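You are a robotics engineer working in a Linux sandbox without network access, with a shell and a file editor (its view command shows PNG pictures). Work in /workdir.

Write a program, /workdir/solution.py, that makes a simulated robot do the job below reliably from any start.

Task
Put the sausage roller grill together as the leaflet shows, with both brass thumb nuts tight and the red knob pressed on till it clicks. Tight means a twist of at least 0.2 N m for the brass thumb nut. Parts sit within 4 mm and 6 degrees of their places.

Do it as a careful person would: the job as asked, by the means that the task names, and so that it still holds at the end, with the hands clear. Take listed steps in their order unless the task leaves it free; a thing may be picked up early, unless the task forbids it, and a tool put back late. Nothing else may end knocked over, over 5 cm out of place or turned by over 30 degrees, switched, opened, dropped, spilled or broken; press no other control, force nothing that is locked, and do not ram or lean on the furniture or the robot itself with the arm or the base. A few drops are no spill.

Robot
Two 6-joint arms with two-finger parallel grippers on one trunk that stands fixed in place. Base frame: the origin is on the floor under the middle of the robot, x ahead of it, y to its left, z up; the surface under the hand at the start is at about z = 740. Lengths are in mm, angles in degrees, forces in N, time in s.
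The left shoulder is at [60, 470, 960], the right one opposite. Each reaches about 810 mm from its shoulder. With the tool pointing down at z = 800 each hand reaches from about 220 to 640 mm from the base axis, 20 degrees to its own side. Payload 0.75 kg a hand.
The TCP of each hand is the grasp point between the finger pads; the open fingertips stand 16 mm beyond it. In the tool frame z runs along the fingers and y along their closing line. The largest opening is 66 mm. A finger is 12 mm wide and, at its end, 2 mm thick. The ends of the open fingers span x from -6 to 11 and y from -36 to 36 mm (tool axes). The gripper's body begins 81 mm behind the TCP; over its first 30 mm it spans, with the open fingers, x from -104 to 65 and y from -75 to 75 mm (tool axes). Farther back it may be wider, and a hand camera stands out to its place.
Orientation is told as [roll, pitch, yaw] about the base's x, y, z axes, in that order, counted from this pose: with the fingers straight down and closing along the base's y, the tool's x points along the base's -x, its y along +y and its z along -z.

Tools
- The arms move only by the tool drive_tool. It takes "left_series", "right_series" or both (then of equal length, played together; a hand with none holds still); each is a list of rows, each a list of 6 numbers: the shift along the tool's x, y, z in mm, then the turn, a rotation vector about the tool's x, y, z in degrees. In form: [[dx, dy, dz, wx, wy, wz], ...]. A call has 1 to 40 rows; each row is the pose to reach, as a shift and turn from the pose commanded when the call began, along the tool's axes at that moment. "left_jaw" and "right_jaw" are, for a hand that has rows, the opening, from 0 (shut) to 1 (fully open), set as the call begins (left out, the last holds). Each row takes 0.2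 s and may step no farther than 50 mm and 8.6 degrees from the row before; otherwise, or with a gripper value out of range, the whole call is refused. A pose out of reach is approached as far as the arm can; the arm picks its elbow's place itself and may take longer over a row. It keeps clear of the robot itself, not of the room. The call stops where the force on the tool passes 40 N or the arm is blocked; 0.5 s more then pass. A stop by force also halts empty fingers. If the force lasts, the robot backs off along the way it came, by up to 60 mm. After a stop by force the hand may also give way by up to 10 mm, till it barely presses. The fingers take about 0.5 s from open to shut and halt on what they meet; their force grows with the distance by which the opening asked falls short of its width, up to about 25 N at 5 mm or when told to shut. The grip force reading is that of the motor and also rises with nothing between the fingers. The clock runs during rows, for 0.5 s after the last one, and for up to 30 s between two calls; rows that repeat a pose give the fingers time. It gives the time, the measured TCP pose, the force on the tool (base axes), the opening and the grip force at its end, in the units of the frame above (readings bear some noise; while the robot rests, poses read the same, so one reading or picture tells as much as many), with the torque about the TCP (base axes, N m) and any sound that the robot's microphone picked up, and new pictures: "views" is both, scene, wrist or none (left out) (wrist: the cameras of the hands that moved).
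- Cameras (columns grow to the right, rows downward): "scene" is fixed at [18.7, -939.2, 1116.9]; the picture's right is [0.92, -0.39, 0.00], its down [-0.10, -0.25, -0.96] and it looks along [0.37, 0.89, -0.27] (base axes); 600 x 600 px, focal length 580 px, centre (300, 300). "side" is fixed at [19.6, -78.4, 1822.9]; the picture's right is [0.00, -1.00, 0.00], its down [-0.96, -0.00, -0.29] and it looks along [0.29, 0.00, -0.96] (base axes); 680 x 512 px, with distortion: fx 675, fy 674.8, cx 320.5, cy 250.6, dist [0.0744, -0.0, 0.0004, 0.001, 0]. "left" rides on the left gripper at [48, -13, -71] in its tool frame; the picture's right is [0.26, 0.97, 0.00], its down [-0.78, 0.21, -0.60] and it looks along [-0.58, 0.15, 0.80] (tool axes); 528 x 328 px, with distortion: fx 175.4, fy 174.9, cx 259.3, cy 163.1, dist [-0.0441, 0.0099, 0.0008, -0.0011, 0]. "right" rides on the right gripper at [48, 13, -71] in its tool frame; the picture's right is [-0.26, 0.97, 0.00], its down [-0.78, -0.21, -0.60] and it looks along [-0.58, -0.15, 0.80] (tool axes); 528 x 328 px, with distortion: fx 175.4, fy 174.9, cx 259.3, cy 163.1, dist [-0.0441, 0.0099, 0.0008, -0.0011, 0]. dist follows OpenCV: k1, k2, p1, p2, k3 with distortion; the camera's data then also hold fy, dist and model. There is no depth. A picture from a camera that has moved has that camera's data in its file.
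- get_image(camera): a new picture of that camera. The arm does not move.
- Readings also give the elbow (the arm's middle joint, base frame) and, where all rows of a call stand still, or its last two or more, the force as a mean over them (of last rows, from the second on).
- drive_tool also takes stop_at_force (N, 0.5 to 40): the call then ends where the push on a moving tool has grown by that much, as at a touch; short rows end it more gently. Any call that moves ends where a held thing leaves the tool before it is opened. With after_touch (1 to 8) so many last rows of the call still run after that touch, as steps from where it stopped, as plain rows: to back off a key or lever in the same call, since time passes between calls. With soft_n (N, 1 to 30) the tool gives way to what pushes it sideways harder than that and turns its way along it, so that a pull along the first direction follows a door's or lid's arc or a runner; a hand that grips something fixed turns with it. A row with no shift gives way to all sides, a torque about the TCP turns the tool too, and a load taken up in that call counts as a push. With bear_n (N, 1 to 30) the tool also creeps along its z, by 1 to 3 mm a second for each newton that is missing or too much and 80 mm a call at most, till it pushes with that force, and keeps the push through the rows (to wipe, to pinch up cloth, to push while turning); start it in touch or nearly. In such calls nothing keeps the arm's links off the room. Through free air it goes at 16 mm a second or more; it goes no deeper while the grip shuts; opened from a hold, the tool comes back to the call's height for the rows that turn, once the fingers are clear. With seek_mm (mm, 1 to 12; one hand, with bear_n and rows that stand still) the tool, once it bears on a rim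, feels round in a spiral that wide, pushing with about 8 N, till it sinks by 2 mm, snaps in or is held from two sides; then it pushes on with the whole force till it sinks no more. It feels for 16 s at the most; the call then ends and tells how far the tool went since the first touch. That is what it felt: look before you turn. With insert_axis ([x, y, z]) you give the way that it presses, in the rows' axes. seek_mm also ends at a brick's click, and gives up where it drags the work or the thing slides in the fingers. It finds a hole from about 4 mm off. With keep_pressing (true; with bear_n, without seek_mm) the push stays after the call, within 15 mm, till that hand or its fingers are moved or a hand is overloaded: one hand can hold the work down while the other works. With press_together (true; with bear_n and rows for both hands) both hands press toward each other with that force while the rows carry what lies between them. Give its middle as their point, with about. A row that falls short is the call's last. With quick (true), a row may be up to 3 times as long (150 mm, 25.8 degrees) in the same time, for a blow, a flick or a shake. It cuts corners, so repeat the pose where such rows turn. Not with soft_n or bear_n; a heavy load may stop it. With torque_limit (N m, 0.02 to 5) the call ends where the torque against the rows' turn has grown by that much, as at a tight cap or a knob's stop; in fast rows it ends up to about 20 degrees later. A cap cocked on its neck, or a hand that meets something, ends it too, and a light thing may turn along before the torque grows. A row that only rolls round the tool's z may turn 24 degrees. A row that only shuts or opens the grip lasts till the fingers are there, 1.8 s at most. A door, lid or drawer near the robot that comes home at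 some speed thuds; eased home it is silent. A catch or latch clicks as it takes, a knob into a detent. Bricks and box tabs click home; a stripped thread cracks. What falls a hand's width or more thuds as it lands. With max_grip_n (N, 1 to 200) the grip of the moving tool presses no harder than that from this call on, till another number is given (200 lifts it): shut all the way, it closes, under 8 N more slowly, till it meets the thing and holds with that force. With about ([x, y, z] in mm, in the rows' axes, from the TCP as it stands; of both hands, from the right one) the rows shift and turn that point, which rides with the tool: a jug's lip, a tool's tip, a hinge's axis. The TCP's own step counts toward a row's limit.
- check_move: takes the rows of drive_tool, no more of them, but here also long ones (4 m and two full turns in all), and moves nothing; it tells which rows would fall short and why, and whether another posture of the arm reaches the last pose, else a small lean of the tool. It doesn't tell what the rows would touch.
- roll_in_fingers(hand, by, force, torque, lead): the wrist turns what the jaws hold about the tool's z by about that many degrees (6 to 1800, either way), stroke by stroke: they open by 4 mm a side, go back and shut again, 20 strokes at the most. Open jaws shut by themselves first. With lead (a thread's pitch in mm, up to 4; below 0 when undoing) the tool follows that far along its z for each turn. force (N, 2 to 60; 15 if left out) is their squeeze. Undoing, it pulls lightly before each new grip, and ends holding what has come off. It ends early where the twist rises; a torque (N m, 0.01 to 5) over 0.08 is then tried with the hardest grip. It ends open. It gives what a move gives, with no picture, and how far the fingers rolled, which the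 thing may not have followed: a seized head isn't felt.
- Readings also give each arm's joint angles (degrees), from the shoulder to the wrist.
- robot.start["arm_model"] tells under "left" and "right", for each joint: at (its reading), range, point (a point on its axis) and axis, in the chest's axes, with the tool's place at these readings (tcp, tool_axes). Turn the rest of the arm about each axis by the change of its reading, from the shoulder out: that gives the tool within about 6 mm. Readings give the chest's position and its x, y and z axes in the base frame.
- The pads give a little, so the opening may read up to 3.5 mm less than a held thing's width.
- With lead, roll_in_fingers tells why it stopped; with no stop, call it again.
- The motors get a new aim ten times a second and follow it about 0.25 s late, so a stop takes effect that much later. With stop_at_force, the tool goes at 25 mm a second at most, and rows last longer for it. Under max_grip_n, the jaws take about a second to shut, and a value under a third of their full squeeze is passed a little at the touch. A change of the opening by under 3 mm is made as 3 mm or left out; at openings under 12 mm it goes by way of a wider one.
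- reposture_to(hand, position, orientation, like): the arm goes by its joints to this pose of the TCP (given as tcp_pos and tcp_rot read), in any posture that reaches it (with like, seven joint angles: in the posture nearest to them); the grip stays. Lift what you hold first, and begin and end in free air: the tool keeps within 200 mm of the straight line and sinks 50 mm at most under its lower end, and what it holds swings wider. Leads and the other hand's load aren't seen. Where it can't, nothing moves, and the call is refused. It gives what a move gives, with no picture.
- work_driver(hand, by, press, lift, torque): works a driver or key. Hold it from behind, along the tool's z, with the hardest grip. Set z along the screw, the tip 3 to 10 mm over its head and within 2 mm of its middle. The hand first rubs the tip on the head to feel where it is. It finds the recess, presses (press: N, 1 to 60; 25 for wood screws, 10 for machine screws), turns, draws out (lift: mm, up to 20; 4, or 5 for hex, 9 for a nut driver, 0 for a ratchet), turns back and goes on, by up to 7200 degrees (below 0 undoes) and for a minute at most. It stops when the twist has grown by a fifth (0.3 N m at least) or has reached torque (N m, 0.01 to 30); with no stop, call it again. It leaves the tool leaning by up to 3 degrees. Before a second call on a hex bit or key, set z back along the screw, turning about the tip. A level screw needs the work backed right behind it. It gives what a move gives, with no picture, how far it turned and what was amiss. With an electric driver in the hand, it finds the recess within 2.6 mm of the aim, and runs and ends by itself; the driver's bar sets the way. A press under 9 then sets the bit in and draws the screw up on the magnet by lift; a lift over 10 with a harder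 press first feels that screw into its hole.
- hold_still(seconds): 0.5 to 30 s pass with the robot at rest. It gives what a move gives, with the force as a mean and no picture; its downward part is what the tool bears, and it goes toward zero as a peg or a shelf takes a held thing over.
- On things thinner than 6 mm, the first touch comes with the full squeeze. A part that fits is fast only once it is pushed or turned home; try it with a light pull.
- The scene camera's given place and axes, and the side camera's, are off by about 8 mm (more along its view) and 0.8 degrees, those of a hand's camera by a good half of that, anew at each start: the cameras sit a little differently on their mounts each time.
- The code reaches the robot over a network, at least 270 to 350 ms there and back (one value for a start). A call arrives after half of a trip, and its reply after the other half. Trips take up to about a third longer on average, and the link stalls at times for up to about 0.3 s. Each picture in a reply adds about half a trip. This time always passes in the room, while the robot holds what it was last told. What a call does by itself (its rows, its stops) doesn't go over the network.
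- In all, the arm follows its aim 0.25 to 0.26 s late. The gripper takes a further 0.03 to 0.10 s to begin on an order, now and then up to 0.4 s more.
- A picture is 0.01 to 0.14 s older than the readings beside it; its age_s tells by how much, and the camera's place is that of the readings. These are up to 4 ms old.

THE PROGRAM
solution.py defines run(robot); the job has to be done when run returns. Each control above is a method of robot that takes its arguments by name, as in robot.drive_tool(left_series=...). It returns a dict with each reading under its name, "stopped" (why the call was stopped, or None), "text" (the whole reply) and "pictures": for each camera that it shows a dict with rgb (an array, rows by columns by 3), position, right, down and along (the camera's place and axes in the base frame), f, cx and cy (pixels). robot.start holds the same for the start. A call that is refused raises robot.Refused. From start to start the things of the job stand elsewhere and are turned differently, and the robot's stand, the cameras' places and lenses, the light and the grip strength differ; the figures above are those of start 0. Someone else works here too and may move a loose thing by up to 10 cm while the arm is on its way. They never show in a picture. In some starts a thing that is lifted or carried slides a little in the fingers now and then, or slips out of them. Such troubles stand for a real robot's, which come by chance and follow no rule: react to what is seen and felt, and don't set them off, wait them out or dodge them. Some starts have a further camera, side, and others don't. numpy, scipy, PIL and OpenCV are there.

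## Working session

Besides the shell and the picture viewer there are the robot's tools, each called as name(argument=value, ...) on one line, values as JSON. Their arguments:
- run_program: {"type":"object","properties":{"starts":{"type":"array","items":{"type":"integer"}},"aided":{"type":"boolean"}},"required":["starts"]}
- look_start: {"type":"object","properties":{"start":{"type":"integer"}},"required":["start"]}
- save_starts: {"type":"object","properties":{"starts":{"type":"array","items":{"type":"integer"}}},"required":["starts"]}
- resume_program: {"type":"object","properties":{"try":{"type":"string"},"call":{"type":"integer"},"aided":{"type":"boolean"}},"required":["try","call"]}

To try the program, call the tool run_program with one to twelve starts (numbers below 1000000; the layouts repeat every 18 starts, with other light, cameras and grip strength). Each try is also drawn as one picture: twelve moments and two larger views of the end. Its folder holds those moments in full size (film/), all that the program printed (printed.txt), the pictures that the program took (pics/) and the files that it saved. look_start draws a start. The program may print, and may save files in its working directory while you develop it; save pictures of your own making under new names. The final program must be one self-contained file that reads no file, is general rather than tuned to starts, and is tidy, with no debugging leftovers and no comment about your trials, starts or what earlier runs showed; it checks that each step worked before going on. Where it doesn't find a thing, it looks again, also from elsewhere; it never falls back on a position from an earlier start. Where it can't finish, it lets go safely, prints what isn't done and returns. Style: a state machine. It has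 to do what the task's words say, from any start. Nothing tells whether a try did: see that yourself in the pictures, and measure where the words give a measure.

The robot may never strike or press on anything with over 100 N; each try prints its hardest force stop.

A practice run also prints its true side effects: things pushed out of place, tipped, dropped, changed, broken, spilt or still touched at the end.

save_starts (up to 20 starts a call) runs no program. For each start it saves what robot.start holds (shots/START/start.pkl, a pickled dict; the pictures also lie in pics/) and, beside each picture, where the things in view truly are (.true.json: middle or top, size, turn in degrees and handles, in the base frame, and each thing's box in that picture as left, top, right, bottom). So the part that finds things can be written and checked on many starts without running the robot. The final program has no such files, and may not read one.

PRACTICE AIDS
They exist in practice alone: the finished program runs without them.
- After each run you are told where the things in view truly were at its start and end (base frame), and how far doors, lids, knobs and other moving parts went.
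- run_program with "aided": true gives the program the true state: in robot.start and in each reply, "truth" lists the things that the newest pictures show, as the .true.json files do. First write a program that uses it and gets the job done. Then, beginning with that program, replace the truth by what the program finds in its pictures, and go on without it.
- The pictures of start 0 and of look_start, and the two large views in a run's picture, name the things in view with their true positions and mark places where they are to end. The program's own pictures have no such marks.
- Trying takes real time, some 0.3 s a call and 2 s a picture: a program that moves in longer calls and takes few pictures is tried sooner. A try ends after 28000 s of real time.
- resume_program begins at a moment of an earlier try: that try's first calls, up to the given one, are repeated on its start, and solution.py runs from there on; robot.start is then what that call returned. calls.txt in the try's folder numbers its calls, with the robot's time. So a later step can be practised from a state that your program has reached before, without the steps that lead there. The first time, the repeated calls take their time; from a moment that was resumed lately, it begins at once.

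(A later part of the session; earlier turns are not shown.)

```bash
cd /workdir; cat src/h_plan.py src/i_handling.py
```

```text
# ---------------------------------------------------------------- choosing grips

Grip = collections.namedtuple("Grip", "pose width cost")
Stance = collections.namedtuple("Stance", "cost arm grip place", defaults=(np.inf, None, None, None))
STANDOFF, PICK_LIFT, PICK_SPARE, NUT_GAPE = 45.0, 30.0, 14.0, 42.0
by_cost = operator.itemgetter(0)


def grips_at(kind, point, closing, width, depth, leans, cost=0.0, pad=PAD_MIDDLE, signs=(1,)):
    """Grips from above on a point of a part, leaning about the closing line, with the tips a depth below it."""
    for lean, sign in itertools.product(leans, signs):
        approach = turn(lean * closing) @ -Z
        rotation = np.c_[np.cross(sign * closing, approach), sign * closing, approach]
        beyond = min(depth, (depth - 5 * abs(np.sin(lean * RAD))) / max(np.cos(lean * RAD), 0.1))
        pose = frame(point - rotation @ (pad, 0, FINGERTIP - beyond), rotation)
        if gap_between([(HAND, pose)], [(SHAPES[kind], np.eye(4))]) > 5:
            yield Grip(pose, width, cost)


def pokes_at(point, azimuths, cost=0.0):
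    """Ways to have the tips of the shut fingers at a point."""
    for yaw, (tilt, azimuth) in itertools.product(range(0, 360, 90), [(0, 0), *itertools.product(range(6, 49, 6), azimuths)]):
        rotation = pointing(yaw, tilt, azimuth)
        yield Grip(frame(point - rotation @ (PAD_MIDDLE + 1, 0, FINGERTIP), rotation), 0.0, cost)


def spins(axis, step):
    return [frame(rotation=turn(angle * axis)) for angle in range(0, 360, step)]


GRIPS = {"pan": [*grips_at("pan", np.array([-104.7, 0, 11]), X, 26.1, 7, range(-45, 46, 5), signs=(1, -1)),
                 *grips_at("pan", np.array([93, 0, 10.5]), X, 2.5, 6.5, range(-30, 31, 5), 2.0, signs=(1, -1))],
         "roller": [grip for s in (0, -10, 10, -20, 20) for grip in
                    grips_at("roller", s * Y, X, 25, 7, range(-40, 41, 10), (s / 14) ** 2)],
         "bar": [grip for s in (0, -20, 20, -40, 40) for grip in
                 grips_at("bar", np.array([s, 0, 7]), Y, 15.4, 5.5, range(-50, 51, 10), (s / 25) ** 2)],
         "nut": [*grips_at("nut", 11.5 * Z, Y, 26, 7.5, range(-130, 131, 5), pad=0)],
         "knob": [*grips_at("knob", 15 * Z, Y, 35, 8, range(-130, 131, 5), pad=1),
                  *grips_at("knob", 18.5 * Z, Y, 35, 3.5, range(-30, 31, 3), 1.5, pad=2)]}
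POKES = {"pan": [*pokes_at(np.array([-126, 0, 9]), range(0, 360, 45)), *pokes_at(np.array([80, 0, 8]), range(0, 360, 45), 0.5)],
         "knob": [*pokes_at((KNOB_HEIGHT + 3) * Z, (0,))]}
SYMMETRIES = {"pan": [np.eye(4)], "bar": spins(Z, 180), "nut": spins(Z, 15), "knob": spins(Z, 10),
              "roller": [flip @ spin for flip in spins(Z, 180) for spin in spins(Y, 10)]}
YAW_PERIOD = {"pan": 360, "roller": 180, "bar": 180, "nut": 1, "knob": 1}


def gape(grip, spare):
    """The opening that leaves a part free; the gripper cannot go straight to a narrow one."""
    return max(grip.width + spare, 13.0) if grip.width else 0.0


def effort(arm, *poses, steepest=62):
    """How awkward the first pose is for an arm; infinite where it cannot take them all."""
    wrist = poses[0][:3, 3] - HAND_LENGTH * poses[0][:3, 2] - arm.shoulder[:3, 3]
    if poses[0][2, 2] > -np.cos(steepest * RAD) or wrist @ wrist > (UPPER_ARM + FOREARM + 10) ** 2:
        return np.inf
    joints = np.array([arm.solve(pose) for pose in poses])
    margins = np.minimum(joints - JOINT_RANGE[:, 0], JOINT_RANGE[:, 1] - joints).min(0)
    if margins.min() < 4 or np.ptp(joints, axis=0).max() > 50 or not all(map(arm.keeps_off_trunk, poses)):
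        return np.inf
    lean, stretch = angle_between(poses[0][:3, 2], -Z), max(0, -40 - joints[:2, 2].min())
    return (lean / 22) ** 2 + (stretch / 12) ** 2 + (np.maximum(0, 20 - margins) ** 2).sum() / 100 + abs(joints[0, 5]) / 400


class Planner:
    """Finds the grips, and the changes of grip, that take a part from where it is to its place."""

    def __init__(self, cell, thing):
        self.cell, self.thing = cell, thing

    def offers(self, grips):
        return [Stance(grip.cost, arm, grip) for arm in self.cell.arms for grip in grips]

    def best(self, offers, pose, lift=PICK_LIFT, spare=PICK_SPARE):
        """Which arm and grip suit the part best at a pose, with room to lift it and to come and go."""
        ranked = []
        for (cost, arm, grip, _), symmetry in itertools.product(offers, SYMMETRIES[self.thing.kind]):
            tool = pose @ symmetry @ grip.pose
            cost += effort(arm, tool, shifted(tool, lift * Z), shifted(tool, -STANDOFF * tool[:3, 2]))
            cost += 2.5 * sum(other is arm and norm(difference(tool, failed)) < 16 for other, failed in self.cell.failures)
            ranked.append(Stance(cost, arm, grip, pose @ symmetry))
        best = Stance()
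        for cost, arm, grip, place in sorted(ranked, key=by_cost):
            if cost >= best.cost:
                break
            tool, opening = place @ grip.pose, gape(grip, spare)
            gap = self.cell.clearance(arm, tool, opening, [self.thing])
            cost += max(0, 5 - gap) ** 2 / 12
            ways = tool @ frame(-10 * Z), tool @ frame(-28 * Z), shifted(tool, lift / 2 * Z)
            if gap > -0.5 and cost < best.cost:
                if all(self.cell.clearance(arm, way, opening, [self.thing]) > min(gap, 3) - 1 for way in ways):
                    best = Stance(cost, arm, grip, place)
        return best

    def each(self, pose, weight, *room):
        """For each arm and grip that can have the part at a pose, the best stance."""
        found = (self.best([offer._replace(cost=0)], pose, *room) for offer in self.offers(GRIPS[self.thing.kind]))
        return [stance._replace(cost=weight * (stance.cost + stance.grip.cost)) for stance in found if stance.arm]

    def meeting(self, giver, taker):
        """Poses of the part as each hand holds it, for passing it from one to the other in the air."""
        give, take = giver.grip, taker.grip
        apart = []
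        for symmetry in SYMMETRIES[self.thing.kind]:
            other = symmetry @ take.pose
            tips, wrists = (norm(apply(give.pose, along * Z) - apply(other, along * Z)) for along in (9, -HAND_LENGTH))
            if tips > 24 and 190 < wrists < 400:
                gap = gap_between(giver.arm.outfit(give.pose, give.width + 14), taker.arm.outfit(other, take.width + 24))
                if gap > 7:
                    apart.append((max(0, 14 - gap) / 5, symmetry))
        best = (np.inf, None, None)
        rolls = range(-60, 61, 15) if self.thing.kind == "roller" else (0,)
        for x, yaw, roll in itertools.product((340, 400), range(0, 360, 20), rolls if apart else ()):
            place = frame((x, 0, TRAVEL_FLOOR + 30), turn(yaw * Z) @ turn(roll * Y))
            held = place @ give.pose
            first = effort(giver.arm, held, held @ frame(-80 * Z), steepest=75)
            for cost, symmetry in apart if first < best[0] else ():
                tool = place @ symmetry @ take.pose
                if (apply(tool, -HAND_LENGTH * Z) - apply(held, -HAND_LENGTH * Z))[1] * taker.arm.side > 100:
                    cost += first + effort(taker.arm, tool, tool @ frame(-80 * Z), steepest=75)
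                    best = min(best, (cost, place, place @ symmetry), key=by_cost)
        return best[1:]

    def free_spots(self, arms, roll=0):
        """Poses on the board, clear of everything else and well apart, the handiest for some arms first."""
        board, thing, taken = self.cell.board, self.thing, []
        others = [(other.shape, other.pose) for other in self.cell.world.known() if other not in (thing, board)]
        turns = [turn(yaw * Z) @ turn(roll * X) for yaw in range(0, 360 if roll else YAW_PERIOD[thing.kind], 90)]
        spots = []
        for rotation in turns:
            skin = thing.shape.skin @ rotation.T
            room, height = BOARD_HALF - np.abs(skin[:, :2]).max(0) - 4, -skin[:, 2].min()
            spots += [board.pose @ frame((x, y, height), rotation) for x in range(-144, 145, 12) for y in range(-420, 421, 15)
                      if abs(x) < room[0] and abs(y) < room[1]]
        spots.sort(key=lambda spot: 0.1 * norm(spot[:3, 3] - thing.position)
                   + sum(max(60, abs(norm(spot[:3, 3] - arm.shoulder[:3, 3]) - 460)) for arm in arms))
        for least, spot in itertools.product((12, 4), spots):
            if all(norm(difference(spot, other)) > 35 for other in taken) and gap_between([(thing.shape, spot)], others) > least:
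                taken.append(spot)
                yield spot

    def way_station(self, picks, takers, spots):
        """The cheapest plan that puts the part down at one of some spots, where one of the takers can have it."""
        best = (np.inf, None)
        doubled = [[stance._replace(cost=2 * stance.cost) for stance in side] for side in (picks, takers)]
        for spot in spots:
            down, up = (self.best(side, spot) for side in doubled)
            if down.arm and up.arm:
                pick = next(pick for pick in picks if pick.arm is down.arm and pick.grip is down.grip)
                best = min(best, ((down.cost + up.cost) / 2, [pick, down, None]), key=by_cost)
        return best

    def plan(self, goals, lift, spare, detour):
        """The stance for picking the part up and those that follow it, for the cheapest of some (cost, goal) pairs.

        The last is None where the part is to be put down on the way, which costs a detour. Gives None if there is no way.
        """
        picks = self.each(self.thing.pose, 0.5)
        places = [place._replace(cost=place.cost + cost) for cost, goal in goals for place in self.each(goal, 1.5, lift, spare)]
        pairs = sorted(((pick.cost + place.cost, pick, place) for pick in picks for place in places), key=by_cost)
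        best = next(((cost, [pick, place]) for cost, pick, place in pairs if pick.arm is place.arm and pick.grip is place.grip),
                    (np.inf, None))
        for cost, pick, place in pairs if self.thing.kind not in ("nut", "knob") else ():
            if cost + 5 < best[0] and pick.arm is not place.arm:
                give, take = self.meeting(pick, place)
                if give is not None:
                    best = cost + 5, [pick, pick._replace(place=give), place._replace(place=take), place]
        if pairs and best[0] > pairs[0][0] + detour and (self.thing.kind != "roller" or not best[1]):
            arms = [stance.arm for stance in pairs[0][1:]]
            cost, plan = self.way_station(picks, places, itertools.islice(self.free_spots(arms), 8))
            best = min(best, (cost + detour, plan), key=by_cost)
        if picks and self.thing.kind in ("nut", "knob") and angle_between(self.thing.pose[:3, 2], Z) > 10:
            steep = self.offers([grip for grip in GRIPS[self.thing.kind] if grip.pose[2, 2] < -0.6])
            for roll in (0, 90):
                if not best[1]:
                    best = self.way_station(picks, steep, itertools.islice(self.free_spots([picks[0].arm], roll), 16))
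        return best[1]

    def set_aside(self, arm):
        """Where the arm can put down the part that it holds, which may have to swing between the pads as it lands."""
        pad = frame((PAD_MIDDLE, 0, FINGERTIP - 4))
        swings = [(angle, pad @ frame(rotation=turn(angle * Y)) @ inverse(pad)) for angle in range(-75, 76, 15)]
        offers = [Stance((angle / 12) ** 2, arm, Grip(inverse(swung @ self.thing.local), arm.gripped, 0)) for angle, swung in swings]
        stances = [self.best(offers, spot) for spot in itertools.islice(self.free_spots([arm]), 10)]
        return min(stances, key=by_cost, default=Stance())

    def strokes(self, seat):
        """For screwing: the arm, the grip, and the angles about the stud between which that grip can turn."""
        runs, angles = [], np.arange(-360, 361, 6)
        for _, arm, grip, _ in self.offers([grip for grip in GRIPS["nut"] if grip.pose[2, 2] < -0.5]):
            tools = [seat @ flat(0, 0, 0, angle) @ grip.pose for angle in angles[:60]]
            free = [effort(arm, tool, shifted(tool, 9 * Z)) < np.inf and arm.solve(shifted(tool, 6 * Z))[2] > -54
                    and self.cell.clearance(arm, tool, NUT_GAPE, [self.thing]) > 1 for tool in tools]
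            lean = angle_between(grip.pose[:3, 2], -Z)
            for fine, run in itertools.groupby(range(len(angles)), key=lambda index: free[index % 60]):
                run = angles[list(run)]
                half = min(np.ptp(run) / 2, 180 if lean < 1 else 54)
                if fine and half > 10:
                    runs.append((lean - 2 * half, arm, grip, run.mean() + half, run.mean() - half))
        if not runs:
            raise Trouble("the nut cannot be reached for screwing")
        return min(runs, key=by_cost)[1:]


# ---------------------------------------------------------------- picking up, passing on and putting down

IN_HAND = np.array([1.0, 0.3, 1.0, 0.7, 2.0, 0.7])


class Handler(Cell):
    """Takes parts up, and changes the grip on them."""

    def close_in(self, thing, stance):
        """From the standoff: brings the open fingers round a part and shuts them on it."""
        arm, grip = stance.arm, stance.grip
        arm.move(*(thing.pose @ grip.pose @ frame(-back * Z) for back in (STANDOFF - 8, 14)), speed=0.5)
        if not self.look(arm, thing):
            raise Trouble(f"the {thing.kind} is no longer between the fingers")
        arm.move(thing.pose @ grip.pose, speed=0.15)
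        arm.settle(thing.pose @ grip.pose, within=(0.9, 0.9, 1.5), tries=3)
        tool = inverse(thing.pose) @ arm.pose
        if norm((tool - grip.pose)[:3, 3]) > 4:
            raise Trouble(f"the fingers did not get to the {thing.kind}")
        arm.grip(0, rows=4)
        log('  gripped', thing.kind, arm.opening, difference(tool, grip.pose).round(1))
        if not -4 < arm.opening - grip.width < 2.5:
            raise Trouble(f"the grip on the {thing.kind} missed")
        closing, arm.gripped = grip.pose[:3, 1], arm.opening
        tool = frame(tool[:3, 3] - closing * (closing @ (tool - grip.pose)[:3, 3]), swing(tool[:3, 1], closing) @ tool[:3, :3])
        self.world.put(thing, inverse(tool), IN_HAND, arm)

    def pick(self, thing, stance):
        arm, grip = stance.arm, stance.grip
        thing.local = thing.local @ inverse(thing.pose) @ stance.place
        self.attempt = arm, stance.place @ grip.pose
        self.travel(arm, stance.place @ grip.pose @ frame(-STANDOFF * Z), jaw=gape(grip, PICK_SPARE))
        if not self.look(arm, thing, MAY_HAVE_MOVED):
            raise Trouble(f"the {thing.kind} has been moved")
        if self.clearance(arm, thing.pose @ grip.pose, gape(grip, PICK_SPARE), [thing]) < -2:
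            raise Trouble(f"there is no room for the fingers at the {thing.kind}")
        self.close_in(thing, stance)
        arm.move(shifted(arm.pose, PICK_LIFT * Z), speed=0.4)
        self.check_load(thing)

    def check_load(self, thing):
        """Sees how a part lies in the fingers by now."""
        arm = thing.holder
        if arm.opening < arm.gripped - 5:
            raise Dropped(f"the {thing.kind} is no longer in the fingers")
        if not self.look(arm, thing, MAY_HAVE_SLID):
            raise Trouble(f"the {thing.kind} has shifted in the fingers")

    def let_go(self, thing, opening, holder=None):
        """Opens the fingers a little and draws them back."""
        arm = thing.holder
        self.world.attach(thing, holder)
        arm.grip(opening)
        arm.move(arm.pose @ frame(-STANDOFF * Z), speed=0.5)

    def hand_over(self, thing, give, take):
        giver, taker = give.arm, take.arm
        held, wanted = give.place @ inverse(thing.local), take.place @ take.grip.pose
        self.travel(taker, shifted(wanted @ frame(-80 * Z), 90 * taker.side * Y), alone=True, jaw=take.grip.width + 24)
        self.travel(giver, shifted(held, 70 * giver.side * Y), alone=True)
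        giver.move(held)
        self.check_load(thing)
        thing.local = thing.local @ inverse(give.place) @ take.place
        if gap_between(giver.outfit(), taker.outfit(thing.pose @ take.grip.pose)) < 2:
            raise Trouble(f"the {thing.kind} has slid too far to be passed on")
        taker.move(thing.pose @ take.grip.pose @ frame(-80 * Z), thing.pose @ take.grip.pose @ frame(-STANDOFF * Z))
        if not self.look(taker, thing, MAY_HAVE_SLID):
            raise Trouble(f"the {thing.kind} was not seen in the other hand")
        self.close_in(thing, take)
        giver.grip(give.grip.width + 16)
        giver.move(giver.pose @ frame(-70 * Z), shifted(giver.pose @ frame(-80 * Z), 90 * giver.side * Y))
        self.check_load(thing)
        self.park(giver)

    def put_down(self, thing, stance):
        arm, tool = stance.arm, stance.place @ stance.grip.pose
        lowest = apply(tool @ thing.local, thing.shape.skin)[:, 2].min()
        self.travel(arm, shifted(tool, (BOARD_TOP + 25 - lowest) * Z))
        if self.look(arm, thing, MAY_HAVE_SLID) and norm(difference(tool @ thing.local, stance.place)[3:]) < 8:
            tool = stance.place @ inverse(thing.local)
        if arm.move(shifted(tool, -1 * Z), speed=0.15, stop_at_force=25):
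            arm.settle(tool, within=(1.5, 1.5, 1.5), tries=2)
        place = shifted(stance.place, (arm.pose - tool)[:3, 3] * (1, 1, 0))
        self.let_go(thing, gape(stance.grip, 12))
        self.world.put(thing, place, resting(2, 1.5))
        if not self.look(arm, thing, MAY_HAVE_MOVED):
            self.locate(thing)

    def back_off(self, arm):
        """Opens a hand that carries nothing, and draws it back from whatever it is at."""
        if not self.load(arm):
            if arm.opening > 5:
                arm.grip(min(arm.opening + 8, OPEN))
            arm.move(arm.pose @ frame(-STANDOFF * Z), speed=0.5)
```

```bash
cd /workdir; cat src/j_fitting.py src/k_machine.py
```

```text
# ---------------------------------------------------------------- fitting parts to the body

# For each kind: the room to lift it, the spare opening to let it go, the heights of the rims that it has to pass, the points
# on it that have to be in line there, their play along the body's axes, and how loosely the part lies once it is let go.
Fit = collections.namedtuple("Fit", "lift spare rims points play loose")
FITS = {"pan": Fit(70, 6, (WALL_TOP, LIP_TOP), rectangle((94, 77)), (1.6, 1.0, 3.0), (2, 1, 0, 0, 0, 0.4)),
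        "roller": Fit(42, 4, (WALL_TOP + 10.5,), (-78 * Y, 78 * Y), (1.8, 0.7, 3.0), (0.5, 0.5, 0, 0, 0, 0)),
        "bar": Fit(32, 8, (STUD_TOP, PIN_TOP), (-STUD_X * X, STUD_X * X), (0.8, 0.8, 3.0), (0.3, 0.3, 0, 0, 0, 0)),
        "nut": Fit(14, 8, (STUD_TOP,), (0 * X,), (0.6, 0.6, 2.2), (0, 0, 1.5, 1, 1, 0)),
        "knob": Fit(18, 7, (SPINDLE[2],), (0 * X,), (0.6, 0.6, 2.2), (0, 0, 2.5, 1, 1, 0))}
NUDGES = [0 * X, 0 * X] + [heading(angle) for angle in (90, 270, 0, 180)]
ON_ITS_STUD = Doubt([(0.1, 0.1, 0.8, 0.2, 0.2, 0)], 0.3, 0.0)
PITCH, THREAD = 1.0, 6.5
SNUG, FIRM, TIGHT = 0.15, 0.26, 0.36


class Fitter(Handler):
    """Lowers parts into their places, and makes them fast."""

    def tool_for(self, thing, place):
        """The pose of the tool that has the part in it at a place on the body."""
        return self.body.pose @ place @ inverse(thing.local)

    def misses(self, thing, place):
        """How far the part's leading points are from where they would be at a place, along the body's axes."""
        points = FITS[thing.kind].points
        return apply(inverse(self.body.pose) @ thing.pose, points) - apply(place, points)

    def sits(self, thing, place, within):
        """Whether a part is within so much of a place on the body, whichever way round it lies."""
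        if thing.kind != "roller" and angle_between(thing.pose[:3, 2], self.body.pose[:3, 2]) > 5:
            return False
        return any((np.abs(self.misses(thing, place @ symmetry)) < within).all() for symmetry in SYMMETRIES[thing.kind])

    def arrive(self, thing, place):
        """Brings the held part to a pose high over the body, and sees the body past it."""
        arm = thing.holder
        self.travel(arm, self.tool_for(thing, place))
        self.check_load(thing)
        self.mind(self.body)
        aside = 25 * unit(arm.pose[:3, 1] * (1, 1, 0))
        for side in (1, -1):
            pose = shifted(self.tool_for(thing, place), side * aside + 8 * Z)
            if self.body.seen < 45 and arm.margin(pose) > 12:
                arm.move(pose, speed=0.5)
                self.look(arm)
                self.mind(self.body)
                log('  aside', side, f'{self.body.agreement:.2f}/{self.body.seen:.0f}')

    def steer(self, thing, place):
        """Brings the held part to a pose over the body, by sight."""
        arm, fit = thing.holder, FITS[thing.kind]
        arm.move(self.tool_for(thing, place), speed=0.25)
        for _ in range(3):
            arm.settle(self.tool_for(thing, place), fit.play, apply(thing.local, fit.points), self.body.pose[:3, :3], 3)
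            self.check_load(thing)
            self.mind(self.body)
            log('  steer', self.misses(thing, place).round(1).tolist(), f'{self.body.agreement:.2f}/{self.body.seen:.0f}')
            if np.linalg.norm(self.misses(thing, place) / fit.play, axis=1).max() < 1.6:
                return

    def pass_rim(self, thing, place, rim):
        """Lowers the held part past a rim. Where it lands on it, feels around for the way in, then tries a little aside."""
        arm, height = thing.holder, rim - place[2, 3]
        for nudge in NUDGES:
            tool = self.tool_for(thing, place)
            if arm.margin(tool) < 0 or self.clearance(arm, tool, arm.opening, [thing]) < -2.5:
                raise Trouble(f"the {thing.kind} lies too badly in the fingers")
            self.steer(thing, shifted(place, nudge + (height + 3.5) * Z))
            below = self.tool_for(thing, shifted(place, nudge + max(height - 8, min(height - 6.5, -1.5)) * Z))
            for width, deeper in ((1, 0), (2, 4)):
                arm.wiggle(shifted(below, -deeper * Z), width)
                self.check_load(thing)
                log('  lowered', (self.misses(thing, place) - height * Z).round(1).tolist(), arm.force)
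                if self.misses(thing, place)[:, 2].max() < height - 2.5:
                    return
            arm.move(shifted(arm.pose, (height + 6 - self.misses(thing, place)[:, 2].min()) * Z), speed=0.25)
        raise Trouble(f"the {thing.kind} would not go in")

    def insert(self, thing, stance):
        """Brings the held part to the stance's place on the body and lets it go there."""
        arm, fit, place = thing.holder, FITS[thing.kind], stance.place
        self.attempt = arm, self.body.pose @ place @ stance.grip.pose
        self.arrive(thing, shifted(place, (fit.rims[0] + 26 - place[2, 3]) * Z))
        for rim in fit.rims:
            if rim != LIP_TOP or place[0, 3] > -8:
                self.pass_rim(thing, place, rim)
        while (height := self.misses(thing, place)[:, 2].max()) > 1.5:
            arm.wiggle(self.tool_for(thing, shifted(place, max(height - 16, -1) * Z)), 0.5, rows=8)
            log('  down', self.misses(thing, place).round(1).tolist(), arm.force)
            if self.misses(thing, place)[:, 2].max() > height - 1.5:
                break
        self.let_go(thing, gape(stance.grip, fit.spare), self.body)
        self.world.put(thing, place, fit.loose, self.body)
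        return self.look(arm, thing, LIKELY_SEATED)

    def poke(self, thing, pose):
        """Brings the shut fingers to where they can push a part, and gives the arm."""
        planner = Planner(self, thing)
        stance = planner.best(planner.offers(POKES[thing.kind]), pose, 10)
        if not stance.arm:
            raise Trouble(f"the {thing.kind} cannot be reached for pushing")
        arm, tool = stance.arm, inverse(pose) @ stance.place @ stance.grip.pose
        log('poke', arm.name, angle_between(stance.grip.pose[:3, 2], -Z), stance.grip.pose[:3, 3])
        self.travel(arm, thing.pose @ tool @ frame(-STANDOFF * Z), jaw=0)
        self.look(arm)
        arm.move(thing.pose @ tool, speed=0.25)
        arm.settle(thing.pose @ tool, within=(1.2, 1.2, 1.5), tries=3)
        return arm

    def slide_home(self, pan, seat):
        """Pushes the pan along the bay up to the lip."""
        arm, ahead = self.poke(pan, self.body.pose @ seat), self.body.pose[:3, 0]
        gaps = (gap_between(arm.outfit(shifted(arm.pose, step * ahead)), [(pan.shape, pan.pose)]) for step in range(30))
        free = next((step for step, gap in enumerate(gaps) if gap < 0.5), 0)
        start, way = arm.pose, -self.misses(pan, seat)[:, 0].mean()
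        arm.move(shifted(start, (free + way - 1) * ahead), speed=0.15)
        log('  pushed', free, way, (arm.pose - start)[:3, 3] @ ahead, arm.force)
        arm.bear(4, ahead, rows=8)
        pushed = np.clip((arm.pose - start)[:3, 3] @ ahead - free, 0, way)
        log('  pushed', free, way, (arm.pose - start)[:3, 3] @ ahead, arm.force)
        arm.move(shifted(arm.pose, -7 * ahead), shifted(arm.pose, -7 * ahead) @ frame(-STANDOFF * Z), speed=0.5)
        self.world.put(pan, shifted(pan.local, pushed * X), FITS["pan"].loose, self.body)
        self.look(arm, pan, LIKELY_SEATED)

    def press(self, knob):
        """Presses the knob down with the fingertips, and tells whether it has clicked or bears the hardest push."""
        arm = self.poke(knob, knob.pose)
        before = arm.pose
        for push in (24, 30):
            arm.bear(push, -Z, rows=16)
            log('  pressed', difference(arm.pose, before).round(1), arm.force, arm.sounds)
            if self.clicked():
                break
        borne = arm.force[2]
        arm.move(shifted(arm.pose, 6 * Z), before @ frame(-STANDOFF * Z), speed=0.5)
        self.world.loosen(knob, FITS["knob"].loose)
        self.look(arm, knob, LIKELY_SEATED)
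        return self.clicked() or borne > 25

    def clicked(self):
        return any(re.search("snap|click", sound) for sound in self.sounds)

    def screw(self, nut, seat):
        """Turns a nut down its stud, stroke by stroke, and tells whether it got tight."""
        arm, grip, first, last = Planner(self, nut).strokes(self.body.pose @ seat)
        log('strokes', arm.name, angle_between(grip.pose[:3, 2], -Z), first, last)

        def tool(angle, height):
            return self.body.pose @ seat @ flat(0, 0, height, angle) @ grip.pose

        def angle_now():
            middle = (first + last) / 2
            return middle + wrap(yaw_of(inverse(tool(middle, 0) @ inverse(grip.pose)) @ arm.pose @ inverse(grip.pose)))

        def arc(end, height, lead=0.0):
            arm.begin()
            angles = np.linspace(angle_now(), end, int(abs(end - angle_now()) / 8) + 2)
            return [arm.solve(tool(angle, height + lead * (angle - angles[0]) / 360)) for angle in angles[1:]]

        def tighten(height):
            """Turns on in small steps for as long as the nut resists, and tells whether it is tight."""
            twists = []
            for angle in np.arange(angle_now() - 4, last - 1, -4):
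                arm.follow([arm.solve(tool(angle, height))] * 2)
                twists.append(arm.torque @ arm.reading[:3, 2] / grip.pose[2, 2])
                log(f'    tighten {angle:.0f}', difference(arm.pose, tool(angle, height)).round(1), arm.force, arm.torque, round(twists[-1], 2), arm.opening)
                if twists[-1] > TIGHT or sum(twist > FIRM for twist in twists) > 2:
                    return True
                if len(twists) > 2 and max(twists[-3:]) < 0.7 * SNUG:
                    break
            return False

        self.attempt = arm, tool(first, THREAD)
        self.travel(arm, tool(first, THREAD) @ frame(-STANDOFF * Z), jaw=NUT_GAPE)
        self.look(arm, nut, LIKELY_SEATED)
        self.mind(self.body)
        arm.move(tool(first, self.misses(nut, seat)[0, 2]), speed=0.25)
        turned, tight = 0, False
        while not tight and turned < 360 * (THREAD / PITCH + 3):
            if not self.look(arm, nut, ON_ITS_STUD):
                raise Trouble("the nut is no longer between the fingers")
            height = float(np.clip(self.misses(nut, seat)[0, 2], 0, THREAD + 2))
            arm.settle(tool(first, height), within=(0.9, 0.9, 1.5), tries=3)
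            log('  at', difference(arm.pose, tool(first, height)).round(1))
            if norm((arm.pose - tool(first, height))[:3, 3]) > 3.5:
                raise Trouble("the fingers did not get to the nut")
            arm.grip(0, rows=4)
            if abs(arm.opening - grip.width) > 3:
                raise Trouble("the grip on the nut missed")
            for _ in range(6):
                free = arm.follow(arc(last, height, PITCH), torque_limit=SNUG)
                log(f'  stroke h {height:.1f} {nut.agreement:.2f} w {arm.opening} to {angle_now():.0f}', difference(arm.pose, tool(angle_now(), height))[:3].round(1), arm.force, arm.torque, round(arm.torque @ arm.reading[:3, 2] / grip.pose[2, 2], 2))
                tight = not free and tighten(height)
                if free or tight or angle_now() < last + 12:
                    break
            turned += first - last
            height = max(0, height - PITCH * (first - angle_now()) / 360)
            self.world.put(nut, shifted(seat, height * Z), (0.3, 0.3, 0.5, 0.5, 0.5, 0.1), self.body)
            arm.grip(NUT_GAPE)
            if not tight:
                arm.follow(arc(first, height))
        arm.move(arm.pose @ frame(-STANDOFF * Z), speed=0.5)
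        self.look(arm, nut, LIKELY_SEATED)
        return tight


# ---------------------------------------------------------------- the state machine

# A step of the leaflet: the part's seat on the body, the (cost, shift) pairs at which it may be let go,
# and how far from its seat, along the body's axes, a part may be that only needs pushing or turning home.
Step = collections.namedtuple("Step", "name kind seat releases slack")
KNOB_SEAT, SEATED, MOST_TRIES = 61.5, (3.0, 3.0, 2.8), 8


def leaflet(back_first):
    pan = frame((-1, BAY_MIDDLE, BAY_FLOOR))
    yield Step("the pan", "pan", pan, ((0, -1.5 * X), (1.5, -10 * X), (2.5, -42 * X)), (70, 5, 4))
    for number, x in enumerate(SLOTS[::-1] if back_first else SLOTS, 1):
        yield Step(f"roller {number}", "roller", frame((x, BAY_MIDDLE, SLOT_BOTTOM + PIN_RADIUS)), ((0, 0 * X),), SEATED)
    for number, y in enumerate(WALLS, 1):
        yield Step(f"bar {number}", "bar", frame((0, y, WALL_TOP)), ((0, 0 * X),), SEATED)
    for number, y in enumerate(WALLS, 1):
        yield Step(f"nut {number}", "nut", frame((-STUD_X, y, WALL_TOP + BAR_HEIGHT)), ((0, THREAD * Z),), (2.5, 2.5, 10.5))
    yield Step("the knob", "knob", frame((*SPINDLE[:2], KNOB_SEAT)), ((0, 1.5 * Z), (2, 7.5 * Z)), (2.5, 2.5, 10))


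class Assembly(Fitter):
    """Each state is a method that gives the next state."""

    def __init__(self, robot):
        super().__init__(robot)
        self.refused, self.steps, self.fitted = robot.Refused, list(leaflet(True)), []
        self.thing, self.stance, self.trouble = None, None, None
        self.tries, self.detours = 0, 0

    @property
    def step(self):
        return self.steps[0]

    def run(self):
        state = self.take_stock
        while state:
            log('==', state.__name__, self.steps[:1] and self.step.name, self.left.reply['t'], 'call', self.left.robot.n)
            try:
                state = state()
            except (Trouble, self.refused) as trouble:
                print(f"Trouble in {state.__name__}: {trouble}")
                log(f"TROUBLE in {state.__name__}: {trouble}")
                self.trouble, self.tries = trouble, self.tries + 1
                self.failures += [self.attempt] if self.attempt else []
                self.attempt = None
                save(self.left.robot, f'trouble{self.left.robot.n}', self)
                state = self.recover if self.tries < MOST_TRIES else self.withdraw if self.tries < MOST_TRIES + 3 else self.report

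    def take_stock(self):
        self.survey()
        self.steps = list(leaflet(self.body.pose[:2, 0] @ (1, 0.5) > 0))
        if ONLY: self.steps = [s for s in self.steps if s.name in ONLY or s.kind in ONLY]
        return self.choose

    def choose(self):
        """Takes on the next step, with the nearest part that can be brought to its place."""
        self.thing, self.attempt, self.failures, self.tries, self.detours = None, None, [], 0, 0
        if self.steps: save(self.left.robot, self.step.name.replace(' ', ''), self)
        return self.fetch if self.steps else self.withdraw

    def fetch(self):
        fit, seat = FITS[self.step.kind], self.body.pose @ self.step.seat
        loose = [thing for thing in self.world.all(self.step.kind) if thing not in self.fitted]
        goals = [(cost, self.body.pose @ shifted(self.step.seat, shift)) for cost, shift in self.step.releases]
        for self.thing in sorted(loose, key=lambda thing: (thing is not self.thing, norm(thing.position - seat[:3, 3]))):
            if not self.thing.known:
                self.locate(self.thing)
            plan = Planner(self, self.thing).plan(goals, fit.lift, fit.spare, 3 + 8 * self.detours)
            if plan and (plan[-1] or self.detours < MOST_TRIES):
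                break
        else:
            raise Trouble(f"no way was found to bring {self.step.name} to its place")
        pick, *changes, place = plan
        log('plan', [(s.arm.name[0], round(angle_between((s.place @ s.grip.pose)[:3, 2], -Z)), s.grip.pose[:3, 3].round().tolist()) for s in plan if s])
        self.stance = place and place._replace(place=inverse(self.body.pose) @ place.place)
        self.pick(self.thing, pick)
        if not place:
            self.detours += 1
            self.put_down(self.thing, *changes)
            return self.fetch
        if changes:
            self.hand_over(self.thing, *changes)
        return self.fit

    def fit(self):
        thing = self.thing
        self.sounds.clear()
        seen = self.insert(thing, self.stance)
        log('  released', seen, self.misses(thing, self.stance.place).round(1).tolist())
        if not (seen and self.sits(thing, self.step.seat, self.step.slack)):
            self.confirm(thing, LIKELY_SEATED)
            log('  confirmed', self.misses(thing, self.stance.place).round(1).tolist())
            if not self.sits(thing, self.step.seat, self.step.slack):
                raise Trouble(f"{self.step.name} is not in its place")
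        save(self.left.robot, self.step.name.replace(' ', '') + 'in', self)
        return self.fasten

    def fasten(self):
        thing, seat = self.thing, self.step.seat
        if thing.kind == "pan" and not self.sits(thing, seat, (2.5, 5, 4)):
            self.slide_home(thing, seat)
        if thing.kind == "nut" and not self.screw(thing, seat):
            raise Trouble(f"{self.step.name} did not get tight")
        if thing.kind == "knob" and not self.press(thing):
            raise Trouble("the knob did not click")
        return self.check

    def check(self):
        thing, seat = self.thing, self.step.seat
        if not self.sits(thing, seat, SEATED):
            self.confirm(thing, LIKELY_SEATED)
        log('  checked', (thing.local[:3, 3] - seat[:3, 3]).round(1))
        if not self.sits(thing, seat, SEATED):
            raise Trouble(f"{self.step.name} is not home")
        print(f"Done: {self.steps.pop(0).name}")
        self.fitted.append(thing)
        return self.choose

    def free_hands(self):
        """Gets both hands clear, and puts down what one still carries."""
        for arm in self.arms:
            load = self.load(arm)
            if load and (isinstance(self.trouble, Dropped) or arm.opening < arm.gripped - 5):
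                self.world.attach(load, None)
                load.known = False
        for arm in sorted(self.arms, key=lambda arm: bool(self.load(arm))):
            self.back_off(arm)
            load = self.load(arm)
            if load:
                stance = Planner(self, load).set_aside(arm)
                if not stance.arm:
                    raise Trouble(f"there is no room to put the {load.kind} down")
                self.put_down(load, stance)

    def recover(self):
        """After a trouble: sees anew where the body and the part are, and goes on from there."""
        self.free_hands()
        if not all(thing.met for thing in self.world.things):
            return self.take_stock
        self.confirm(self.body)
        if not self.thing:
            return self.fetch if self.steps else self.withdraw
        if self.thing.holder is self.cradle:
            self.confirm(self.cradle)
        self.confirm(self.thing, LIKELY_SEATED if self.thing.holder is self.body else MAY_HAVE_MOVED)
        if self.sits(self.thing, self.step.seat, self.step.slack):
            self.world.attach(self.thing, self.body)
            return self.fasten
        return self.fetch

    def withdraw(self):
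        if self.steps:
            self.free_hands()
        for arm in self.arms:
            self.park(arm)
        return self.report

    def report(self):
        print("Not done: " + ", ".join(step.name for step in self.steps) if self.steps else "The grill is put together.")


def run(robot):
    Assembly(robot).run()
```

```bash
cd /workdir; cat src/b_shapes.py; cat dev/env.py; cat build.py; cat stub.sh; ls dev; cat dev/calls.py dev/rp.py dev/pics.py
```

```text
# ---------------------------------------------------------------- shapes

NOTHING, STEEL, BLUE, BLACK, BRASS, RED, WOOD, INK = range(8)
COLOURS = np.array([[140, 140, 140], [150, 150, 150], [70, 112, 160], [42, 42, 44], [170, 130, 35],
                    [170, 45, 55], [115, 82, 48], [14, 14, 14]], float)
BORDER, DARK_LINE = 0, 1
FAR = 30.0


class Shape:
    """Convex solids, and the edges, rods and printed marks that a camera can see on them."""

    def __init__(self):
        self.solids, self.curves, self.rods, self.skin = [], [], [], []

    def solid(self, corners, material):
        corners = np.asarray(corners, float)
        hull = ConvexHull(corners)
        planes = np.unique(hull.equations.round(7), axis=0)
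        for a, b in {tuple(sorted(pair)) for face in hull.simplices for pair in itertools.combinations(face, 2)}:
            self.skin.append(np.linspace(corners[a], corners[b], min(int(norm(corners[b] - corners[a]) / 5), 40) + 2))
        middle = (corners.min(0) + corners.max(0)) / 2
        self.skin.append(corners.mean(0)[None])
        self.solids.append((planes, material, middle, np.linalg.norm(corners - middle, axis=1).max()))

    def line(self, a, b, kind=BORDER, inside=NOTHING, step=1.5):
        a, b = np.asarray(a, float), np.asarray(b, float)
        count = max(1, int(norm(b - a) / step + 0.37))
        share = (np.arange(count)[:, None] + 0.5) / count
        self.curves.append((a + share * (b - a), np.tile((b - a) / count, (count, 1)), kind, inside))

    def loop(self, corners, inside=NOTHING):
        for a, b in zip(corners, np.roll(corners, -1, axis=0)):
            self.line(a, b, inside=inside)

    def ring(self, centre, axis, radius, inside=NOTHING, count=32):
        u, v = across(axis)
        angle = np.arange(count)[:, None] * 2 * np.pi / count
        along = (v * np.cos(angle) - u * np.sin(angle)) * radius * 2 * np.pi / count
        self.curves.append((centre + radius * (u * np.cos(angle) + v * np.sin(angle)), along, BORDER, inside))

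    def prism(self, base, shift, material, edges=True):
        base = np.asarray(base, float)
        self.solid(np.r_[base, base + shift], material)
        if edges:
            self.loop(base)
            self.loop(base + shift)
            for corner in base:
                self.line(corner, corner + shift)

    def box(self, xs, ys, zs, material, edges=True):
        base = [(xs[0], ys[0], zs[0]), (xs[1], ys[0], zs[0]), (xs[1], ys[1], zs[0]), (xs[0], ys[1], zs[0])]
        self.prism(base, (zs[1] - zs[0]) * Z, material, edges)

    def rod(self, a, b, radius, material, rings=(True, True)):
        a, b = np.asarray(a, float), np.asarray(b, float)
        u, v = across(b - a)
        angle = np.arange(16)[:, None] * np.pi / 8
        self.prism(a + radius * (u * np.cos(angle) + v * np.sin(angle)), b - a, material, edges=False)
        self.rods.append((a, b, radius))
        for end in itertools.compress((a, b), rings):
            self.ring(end, b - a, radius, count=48 if radius > 10 else 16)

    def finish(self):
        self.points = np.concatenate([c[0] for c in self.curves])
        self.steps = np.concatenate([c[1] for c in self.curves])
        self.kinds = np.concatenate([np.full(len(c[0]), c[2]) for c in self.curves])
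        self.insides = np.concatenate([np.full(len(c[0]), c[3]) for c in self.curves])
        skin = np.concatenate(self.skin)
        self.skin = skin[np.unique((skin / 2).round(), axis=0, return_index=True)[1]]
        self.low, self.high = skin.min(0), skin.max(0)
        return self

    def gap(self, points):
        """How near the nearest of the points comes, up to FAR; below zero where one lies inside."""
        points = points[((points > self.low - FAR) & (points < self.high + FAR)).all(1)]
        if not len(points):
            return FAR
        return min(FAR, *((points @ planes[:, :3].T + planes[:, 3]).max(1).min() for planes, *_ in self.solids))

    def gap_to_box(self, point):
        return norm(point - np.clip(point, self.low, self.high))

    def outline(self, eye):
        """Points on all edges as seen from the eye, their steps, kinds and the colour to their left."""
        points, steps = [self.points], [self.steps]
        for a, b, radius in self.rods:
            axis = unit(b - a)
            toward = eye - a - axis * ((eye - a) @ axis)
            near = min(radius / max(norm(toward), 1e-6), 1.0)
            count = max(1, int(norm(b - a) / 1.5 + 0.37))
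            share = (np.arange(count)[:, None] + 0.5) / count
            for side in (-1, 1):
                out = near * unit(toward) + side * np.sqrt(1 - near ** 2) * np.cross(axis, unit(toward))
                points.append(a + share * (b - a) + radius * out)
                steps.append(np.tile((b - a) / count, (count, 1)))
        points, steps = np.concatenate(points), np.concatenate(steps)
        more = np.zeros(len(points) - len(self.points), int)
        return points, steps, np.r_[self.kinds, more], np.r_[self.insides, more]

    def cast(self, eye, rays):
        """How many ray lengths each ray goes until it meets the shape, and the material there."""
        depth, material = np.full(len(rays), np.inf), np.zeros(len(rays), int)
        lengths = (rays ** 2).sum(1)
        for planes, stuff, middle, radius in self.solids:
            offset = middle - eye
            close = np.flatnonzero(offset @ offset - (rays @ offset) ** 2 / lengths < radius ** 2)
            if not len(close):
                continue
            slope = rays[close] @ planes[:, :3].T
            slope[slope == 0] = 1e-12
            reach = -(planes[:, :3] @ eye + planes[:, 3]) / slope
            enter = np.where(slope < 0, reach, -np.inf).max(1)
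            leave = np.where(slope > 0, reach, np.inf).min(1)
            hit = (enter < leave) & (enter > 0) & (enter < depth[close])
            depth[close[hit]], material[close[hit]] = enter[hit], stuff
        return depth, material


def gap_between(these, those):
    """The least gap, up to FAR, between two lists of (shape, pose) pairs."""
    least = FAR
    for (first, first_pose), (second, second_pose) in itertools.product(these, those):
        relative = inverse(second_pose) @ first_pose
        if second.gap_to_box(apply(relative, (first.low + first.high) / 2)) < norm(first.high - first.low) / 2 + least:
            least = min(least, second.gap(apply(relative, first.skin)), first.gap(apply(inverse(relative), second.skin)))
    return least
import sys,glob,pickle,time,os
sys.path[:0]=['/workdir','/workdir/dev']
from base0 import load,Rec,pose as read_pose,down
from zoom import zoom,sheet
for f in sorted(glob.glob('/workdir/src/[a-z]_*.py')): exec(compile(open(f).read(),f,'exec'))
np.set_printoptions(precision=2,suppress=True,linewidth=200)
def draw(pic,E,s=2,im=None):
    if im is None: im=cv2.resize(np.clip(pic.rgb,0,255).astype(np.uint8)[...,::-1],None,fx=s,fy=s,interpolation=cv2.INTER_CUBIC)
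    if E is None: return im
    w=getattr(E,'weight',np.ones(len(E.pixels)))
    for p,n,ww,t in zip(E.pixels,E.normals,w,E.telling):
        q=(p+.5)*s-.5;d=np.array([-n[1],n[0]])*s*.8
        cv2.line(im,tuple(((q-d)*8).astype(int)),tuple(((q+d)*8).astype(int)),((0,255,0) if t else (255,255,0)) if ww>.4 else (0,0,255),1,cv2.LINE_AA,3)
    return im
def log(*a):
    with open('log.txt' if '/runs/' in os.getcwd() else '/dev/stdout','a') as f: print(*a,file=f)
SHOTS=[]
def snap(C,A,tag='',s=1.0):
    W=C.world;E,_=W.edges(A,W.known());E.search(A.picture,4);E.weight=E.weigh(np.zeros(len(E.points)),1.)[0]
    im=draw(A.picture,E,s);cv2.putText(im,tag,(4,int(320*s)),0,.5,(0,255,255));SHOTS.append(im)
    for i in range(0,len(SHOTS),9): sheet(SHOTS[i:i+9],f'sheet{i//9}.png',3)
class Done(Exception): pass
class Replay:
    """replays a log; raises Done at its end or at call `upto`"""
    Refused=type('Refused',(Exception,),{})
    def __init__(s,run,upto=10**9): s.L=load(glob.glob(f'/workdir/runs/{run}*/log.pkl')[0]);s.start=s.L[0][2];s.i=0;s.upto=upto
    def __getattr__(s,n):
        def f(**k):
            s.i+=1
            if s.i>=min(len(s.L),s.upto+1) or s.L[s.i][0]!=n: raise Done(f'{s.i} {n}')
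            return s.L[s.i][2]
        return f
class Rec:
    def __init__(s,robot,n=0):
        s.r=robot;s.start=robot.start;s.Refused=robot.Refused;s.n=n;s.f=open('log.pkl','wb');pickle.dump(('start',{},robot.start),s.f)
    def __getattr__(s,n):
        def f(**k):
            s.n+=1;r=getattr(s.r,n)(**k);pickle.dump((n,k,r),s.f);s.f.flush();return r
        return f
def _shared():
    d={('S',k):v for k,v in SHAPES.items()}
    return d
def _pic(d): return Picture(d)
_init=Picture.__init__
def _keep(s,d): _init(s,d);s.data=d
Picture.__init__=_keep;Picture.__reduce__=lambda s:(_pic,(s.data,))
def save(robot,tag,obj):
    ids={id(v):k for k,v in _shared().items()};ids[id(robot)]='robot'
    class P(pickle.Pickler):
        def persistent_id(s,o): return ids.get(id(o))
    with open(f'cp_{tag}.pkl','wb') as f: P(f).dump((robot.n,obj))
    log('checkpoint',tag,'call',robot.n)
def resume(robot,run,tag):
    sh=_shared();sh['robot']=robot
    class U(pickle.Unpickler):
        def persistent_load(s,k): return sh[k]
        def find_class(s,m,n): return getattr(robot,'Refused',KeyError) if n=='Refused' else super().find_class(m,n)
    n,obj=U(open(glob.glob(f'/workdir/runs/{run}*/cp_{tag}.pkl')[0],'rb')).load()
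    if robot is not None: robot.n=n
    return obj
def extra(reply): return [l.strip() for l in reply['text'].split('\n') if l.strip() and not l.strip().startswith(('left_','right_','t:','chest'))]
ONLY=[]
def run(robot): Assembly(Rec(robot)).run()
def go_on(robot,run,tag,state,patch=None):
    robot=Rec(robot);A=resume(robot,run,tag)
    if patch: patch(A)
    A.take_stock=getattr(A,state);A.run()
"""concatenate src/*.py into solution.py without the development lines"""
import ast,glob,re,sys
src=''.join(open(f).read() for f in sorted(glob.glob('/workdir/src/[a-z]_*.py')))
out=[]
for line in src.split('\n'):
    if re.search(r'\blog\(|\bsave\(|\bONLY\b|last_edges|# DEV',line): continue
    out.append(line)
text='\n'.join(out)
ast.parse(text)
open(sys.argv[1] if len(sys.argv)>1 else '/workdir/solution.py','w').write(text)
print(len(out),'lines')
printf "import sys;sys.path.insert(0,'/workdir/dev')\nfrom env import *\n" > /workdir/solution.py
G.json
__pycache__
ba0.py
base0.py
cal1.py
cal2.py
calls.py
ed.py
em.py
env.py
fing.py
fr.py
kin.py
parts.py
pics.py
plot.py
rp.py
smoke.py
t1.py
t10.py
t11.py
t12.py
t13.py
t14.py
t15.py
t16.py
t2.py
t3.py
t4.py
t5.py
t6.py
t7.py
t8.py
t9.py
tr.sh
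# usage: calls.py run from to  -> readings per call
from env import *
L=load(glob.glob(f'/workdir/runs/{sys.argv[1]}*/log.pkl')[0])
class R: start=L[0][2]
arms={h:Arm(R,h,[]) for h in('left','right')}
f=lambda v,n=1:' '.join(f'{x:.{n}f}' for x in v)
for i in range(int(sys.argv[2]),int(sys.argv[3])+1):
    n,k,r=L[i]
    if n=='get_image': print(i,'pic',k['camera']);continue
    h='left' if 'left_series' in k else 'right';A=arms[h];A.take(r);rows=k[h+'_series']
    print(i,h[0],len(rows),'row',f(rows[-1]),'| p',f(A.reading[:3,3]),'| q',f(A.joints),'| F',f(A.force),'| w',A.opening,{a:b for a,b in k.items() if 'series' not in a and 'jaw' not in a} or '',(r['stopped'] or '')[:70])
# usage: rp.py run checkpoint state cols scale call...   replays with the present code, drawing the model on some pictures
from env import *
import env
def replay(run,tag,state,upto,hook=None,patch=None):
    R=Replay(run,upto);A=resume(R,run,tag);R.i=R.n
    class N:
        def __get__(s,o,t): return o.i
        def __set__(s,o,v): pass
    Replay.n=N()
    env.save=lambda *a:None
    ol=Cell.look
    def look(s,arm,*a,**k):
        r=ol(s,arm,*a,**k)
        if hook: hook(s,arm,R.i)
        return r
    Cell.look=look;A.take_stock=getattr(A,state)
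    if patch: patch(A)
    try: A.run()
    except Done as e: print('end',e)
    Cell.look=ol
    return A
def overlay(C,arm,s):
    W=C.world;E,_=W.edges(arm,W.known());E.search(arm.picture,4);E.weight=E.weigh(np.zeros(len(E.points)),1.)[0]
    return draw(arm.picture,E,s)
if __name__=='__main__':
    run,tag,state,cols,s,*calls=sys.argv[1:];calls=sorted(map(int,calls));ims=[];s=float(s);last=calls[-1]+12
    env.log=lambda *a:None
    def hook(C,arm,i):
        if calls and i>=calls[0]:
            calls.pop(0);im=overlay(C,arm,s);cv2.putText(im,str(i),(4,im.shape[0]-6),0,.6,(0,255,255),2);ims.append(im)
    replay(run,tag,state,last,hook);sheet(ims,'/workdir/tmp/a.png',int(cols))
# usage: pics.py run cols scale call...
from env import *
L=load(glob.glob(f'/workdir/runs/{sys.argv[1]}*/log.pkl')[0]);ims=[];s=float(sys.argv[3])
for i in map(int,sys.argv[4:]):
    while L[i][0]!='get_image': i+=1
    im=np.asarray(list(L[i][2]['pictures'].values())[0]['rgb'])[...,2::-1].astype(np.uint8);im=cv2.resize(im,None,fx=s,fy=s,interpolation=cv2.INTER_CUBIC)
    cv2.putText(im,str(i),(4,im.shape[0]-6),0,.6,(0,255,255),2);ims.append(im)
sheet(ims,'/workdir/tmp/a.png',int(sys.argv[2]))
```

```bash
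cd /workdir; export OMP_NUM_THREADS=1 OPENBLAS_NUM_THREADS=1; cat dev/tr.sh; for s in 47 20 21 64 25 34 63; do echo "--- $s"; grep -A1 -E "TROUBLE" runs/026_start$s/log.txt | grep -v "^--" | paste - - | sed 's/checkpoint trouble[0-9]*//' | cut -c1-170; done
```

```text
# usage: tr.sh run [before] : the log lines before each trouble
grep -n -B${2:-4} "TROUBLE" /workdir/runs/$1*/log.txt | grep -v "checkpoint" | cut -c1-${3:-150}
--- 47
TROUBLE in fetch: the fingers did not get to the roller	 call 214
TROUBLE in fit: stopped in row 14 (right hand): the arm was blocked (hand on something outside); the commanded pose is now the measured one	 call 696
TROUBLE in fit: stopped in row 3 (right hand): the arm was blocked (hand on something outside); the commanded pose is now the measured one	 call 756
--- 20
TROUBLE in fetch: the fingers did not get to the roller	 call 222
TROUBLE in fit: bar 1 is not in its place	 call 298
TROUBLE in fit: bar 1 is not in its place	 call 354
TROUBLE in fasten: the fingers did not get to the nut	 call 585
TROUBLE in fasten: the fingers did not get to the nut	 call 616
TROUBLE in fasten: the fingers did not get to the nut	 call 661
--- 21
TROUBLE in fetch: the fingers did not get to the roller	 call 82
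TROUBLE in fit: roller 1 is not in its place	 call 134
TROUBLE in fetch: stopped in row 2 (left hand): the force on the tool passed its limit at 43 N (the readings are from after the stop); the commanded pose is now the measu
TROUBLE in fit: roller 2 is not in its place	 call 223
TROUBLE in fetch: the fingers did not get to the roller	 call 294
TROUBLE in fetch: the fingers did not get to the roller	 call 314
TROUBLE in fetch: the roller is no longer between the fingers	 call 329
TROUBLE in fit: roller 4 is not in its place	 call 378
TROUBLE in fit: the roller has shifted in the fingers	 call 405
TROUBLE in recover: stopped in row 15 (right hand): the arm was blocked; the commanded pose is now the measured one	 call 408
TROUBLE in recover: stopped in row 7 (right hand): the arm was blocked; the commanded pose is now the measured one	 call 411
TROUBLE in recover: stopped in row 9 (right hand): the held thing left the tool; the commanded pose is now the measured one	 call 414
--- 64
TROUBLE in fit: the bar lies too badly in the fingers	 call 324
TROUBLE in fit: bar 2 is not in its place	 call 403
TROUBLE in fasten: the fingers did not get to the nut	 call 501
TROUBLE in fasten: the fingers did not get to the nut	 call 784
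TROUBLE in fasten: the knob did not click	 call 1071
--- 25
TROUBLE in fit: stopped in row 4 (right hand): the held thing left the tool; the commanded pose is now the measured one	 call 301
TROUBLE in fasten: the fingers did not get to the nut	 call 462
TROUBLE in fasten: stopped in row 2 (left hand): the force on the tool passed its limit at 40 N (the readings are from after the stop); the commanded pose is now the meas
--- 34
TROUBLE in fasten: the fingers did not get to the nut	 call 482
TROUBLE in fasten: the fingers did not get to the nut	 call 503
TROUBLE in fasten: the fingers did not get to the nut	 call 547
--- 63
TROUBLE in fit: the bar would not go in	 call 343
TROUBLE in recover: there is no room to put the bar down	 call 345
TROUBLE in recover: there is no room to put the bar down	 call 347
TROUBLE in recover: there is no room to put the bar down	 call 349
TROUBLE in recover: there is no room to put the bar down	 call 351
TROUBLE in recover: there is no room to put the bar down	 call 353
TROUBLE in recover: there is no room to put the bar down	 call 355
TROUBLE in recover: there is no room to put the bar down	 call 357
TROUBLE in withdraw: there is no room to put the bar down	 call 359
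TROUBLE in withdraw: there is no room to put the bar down	 call 361
TROUBLE in withdraw: there is no room to put the bar down	 call 363
```

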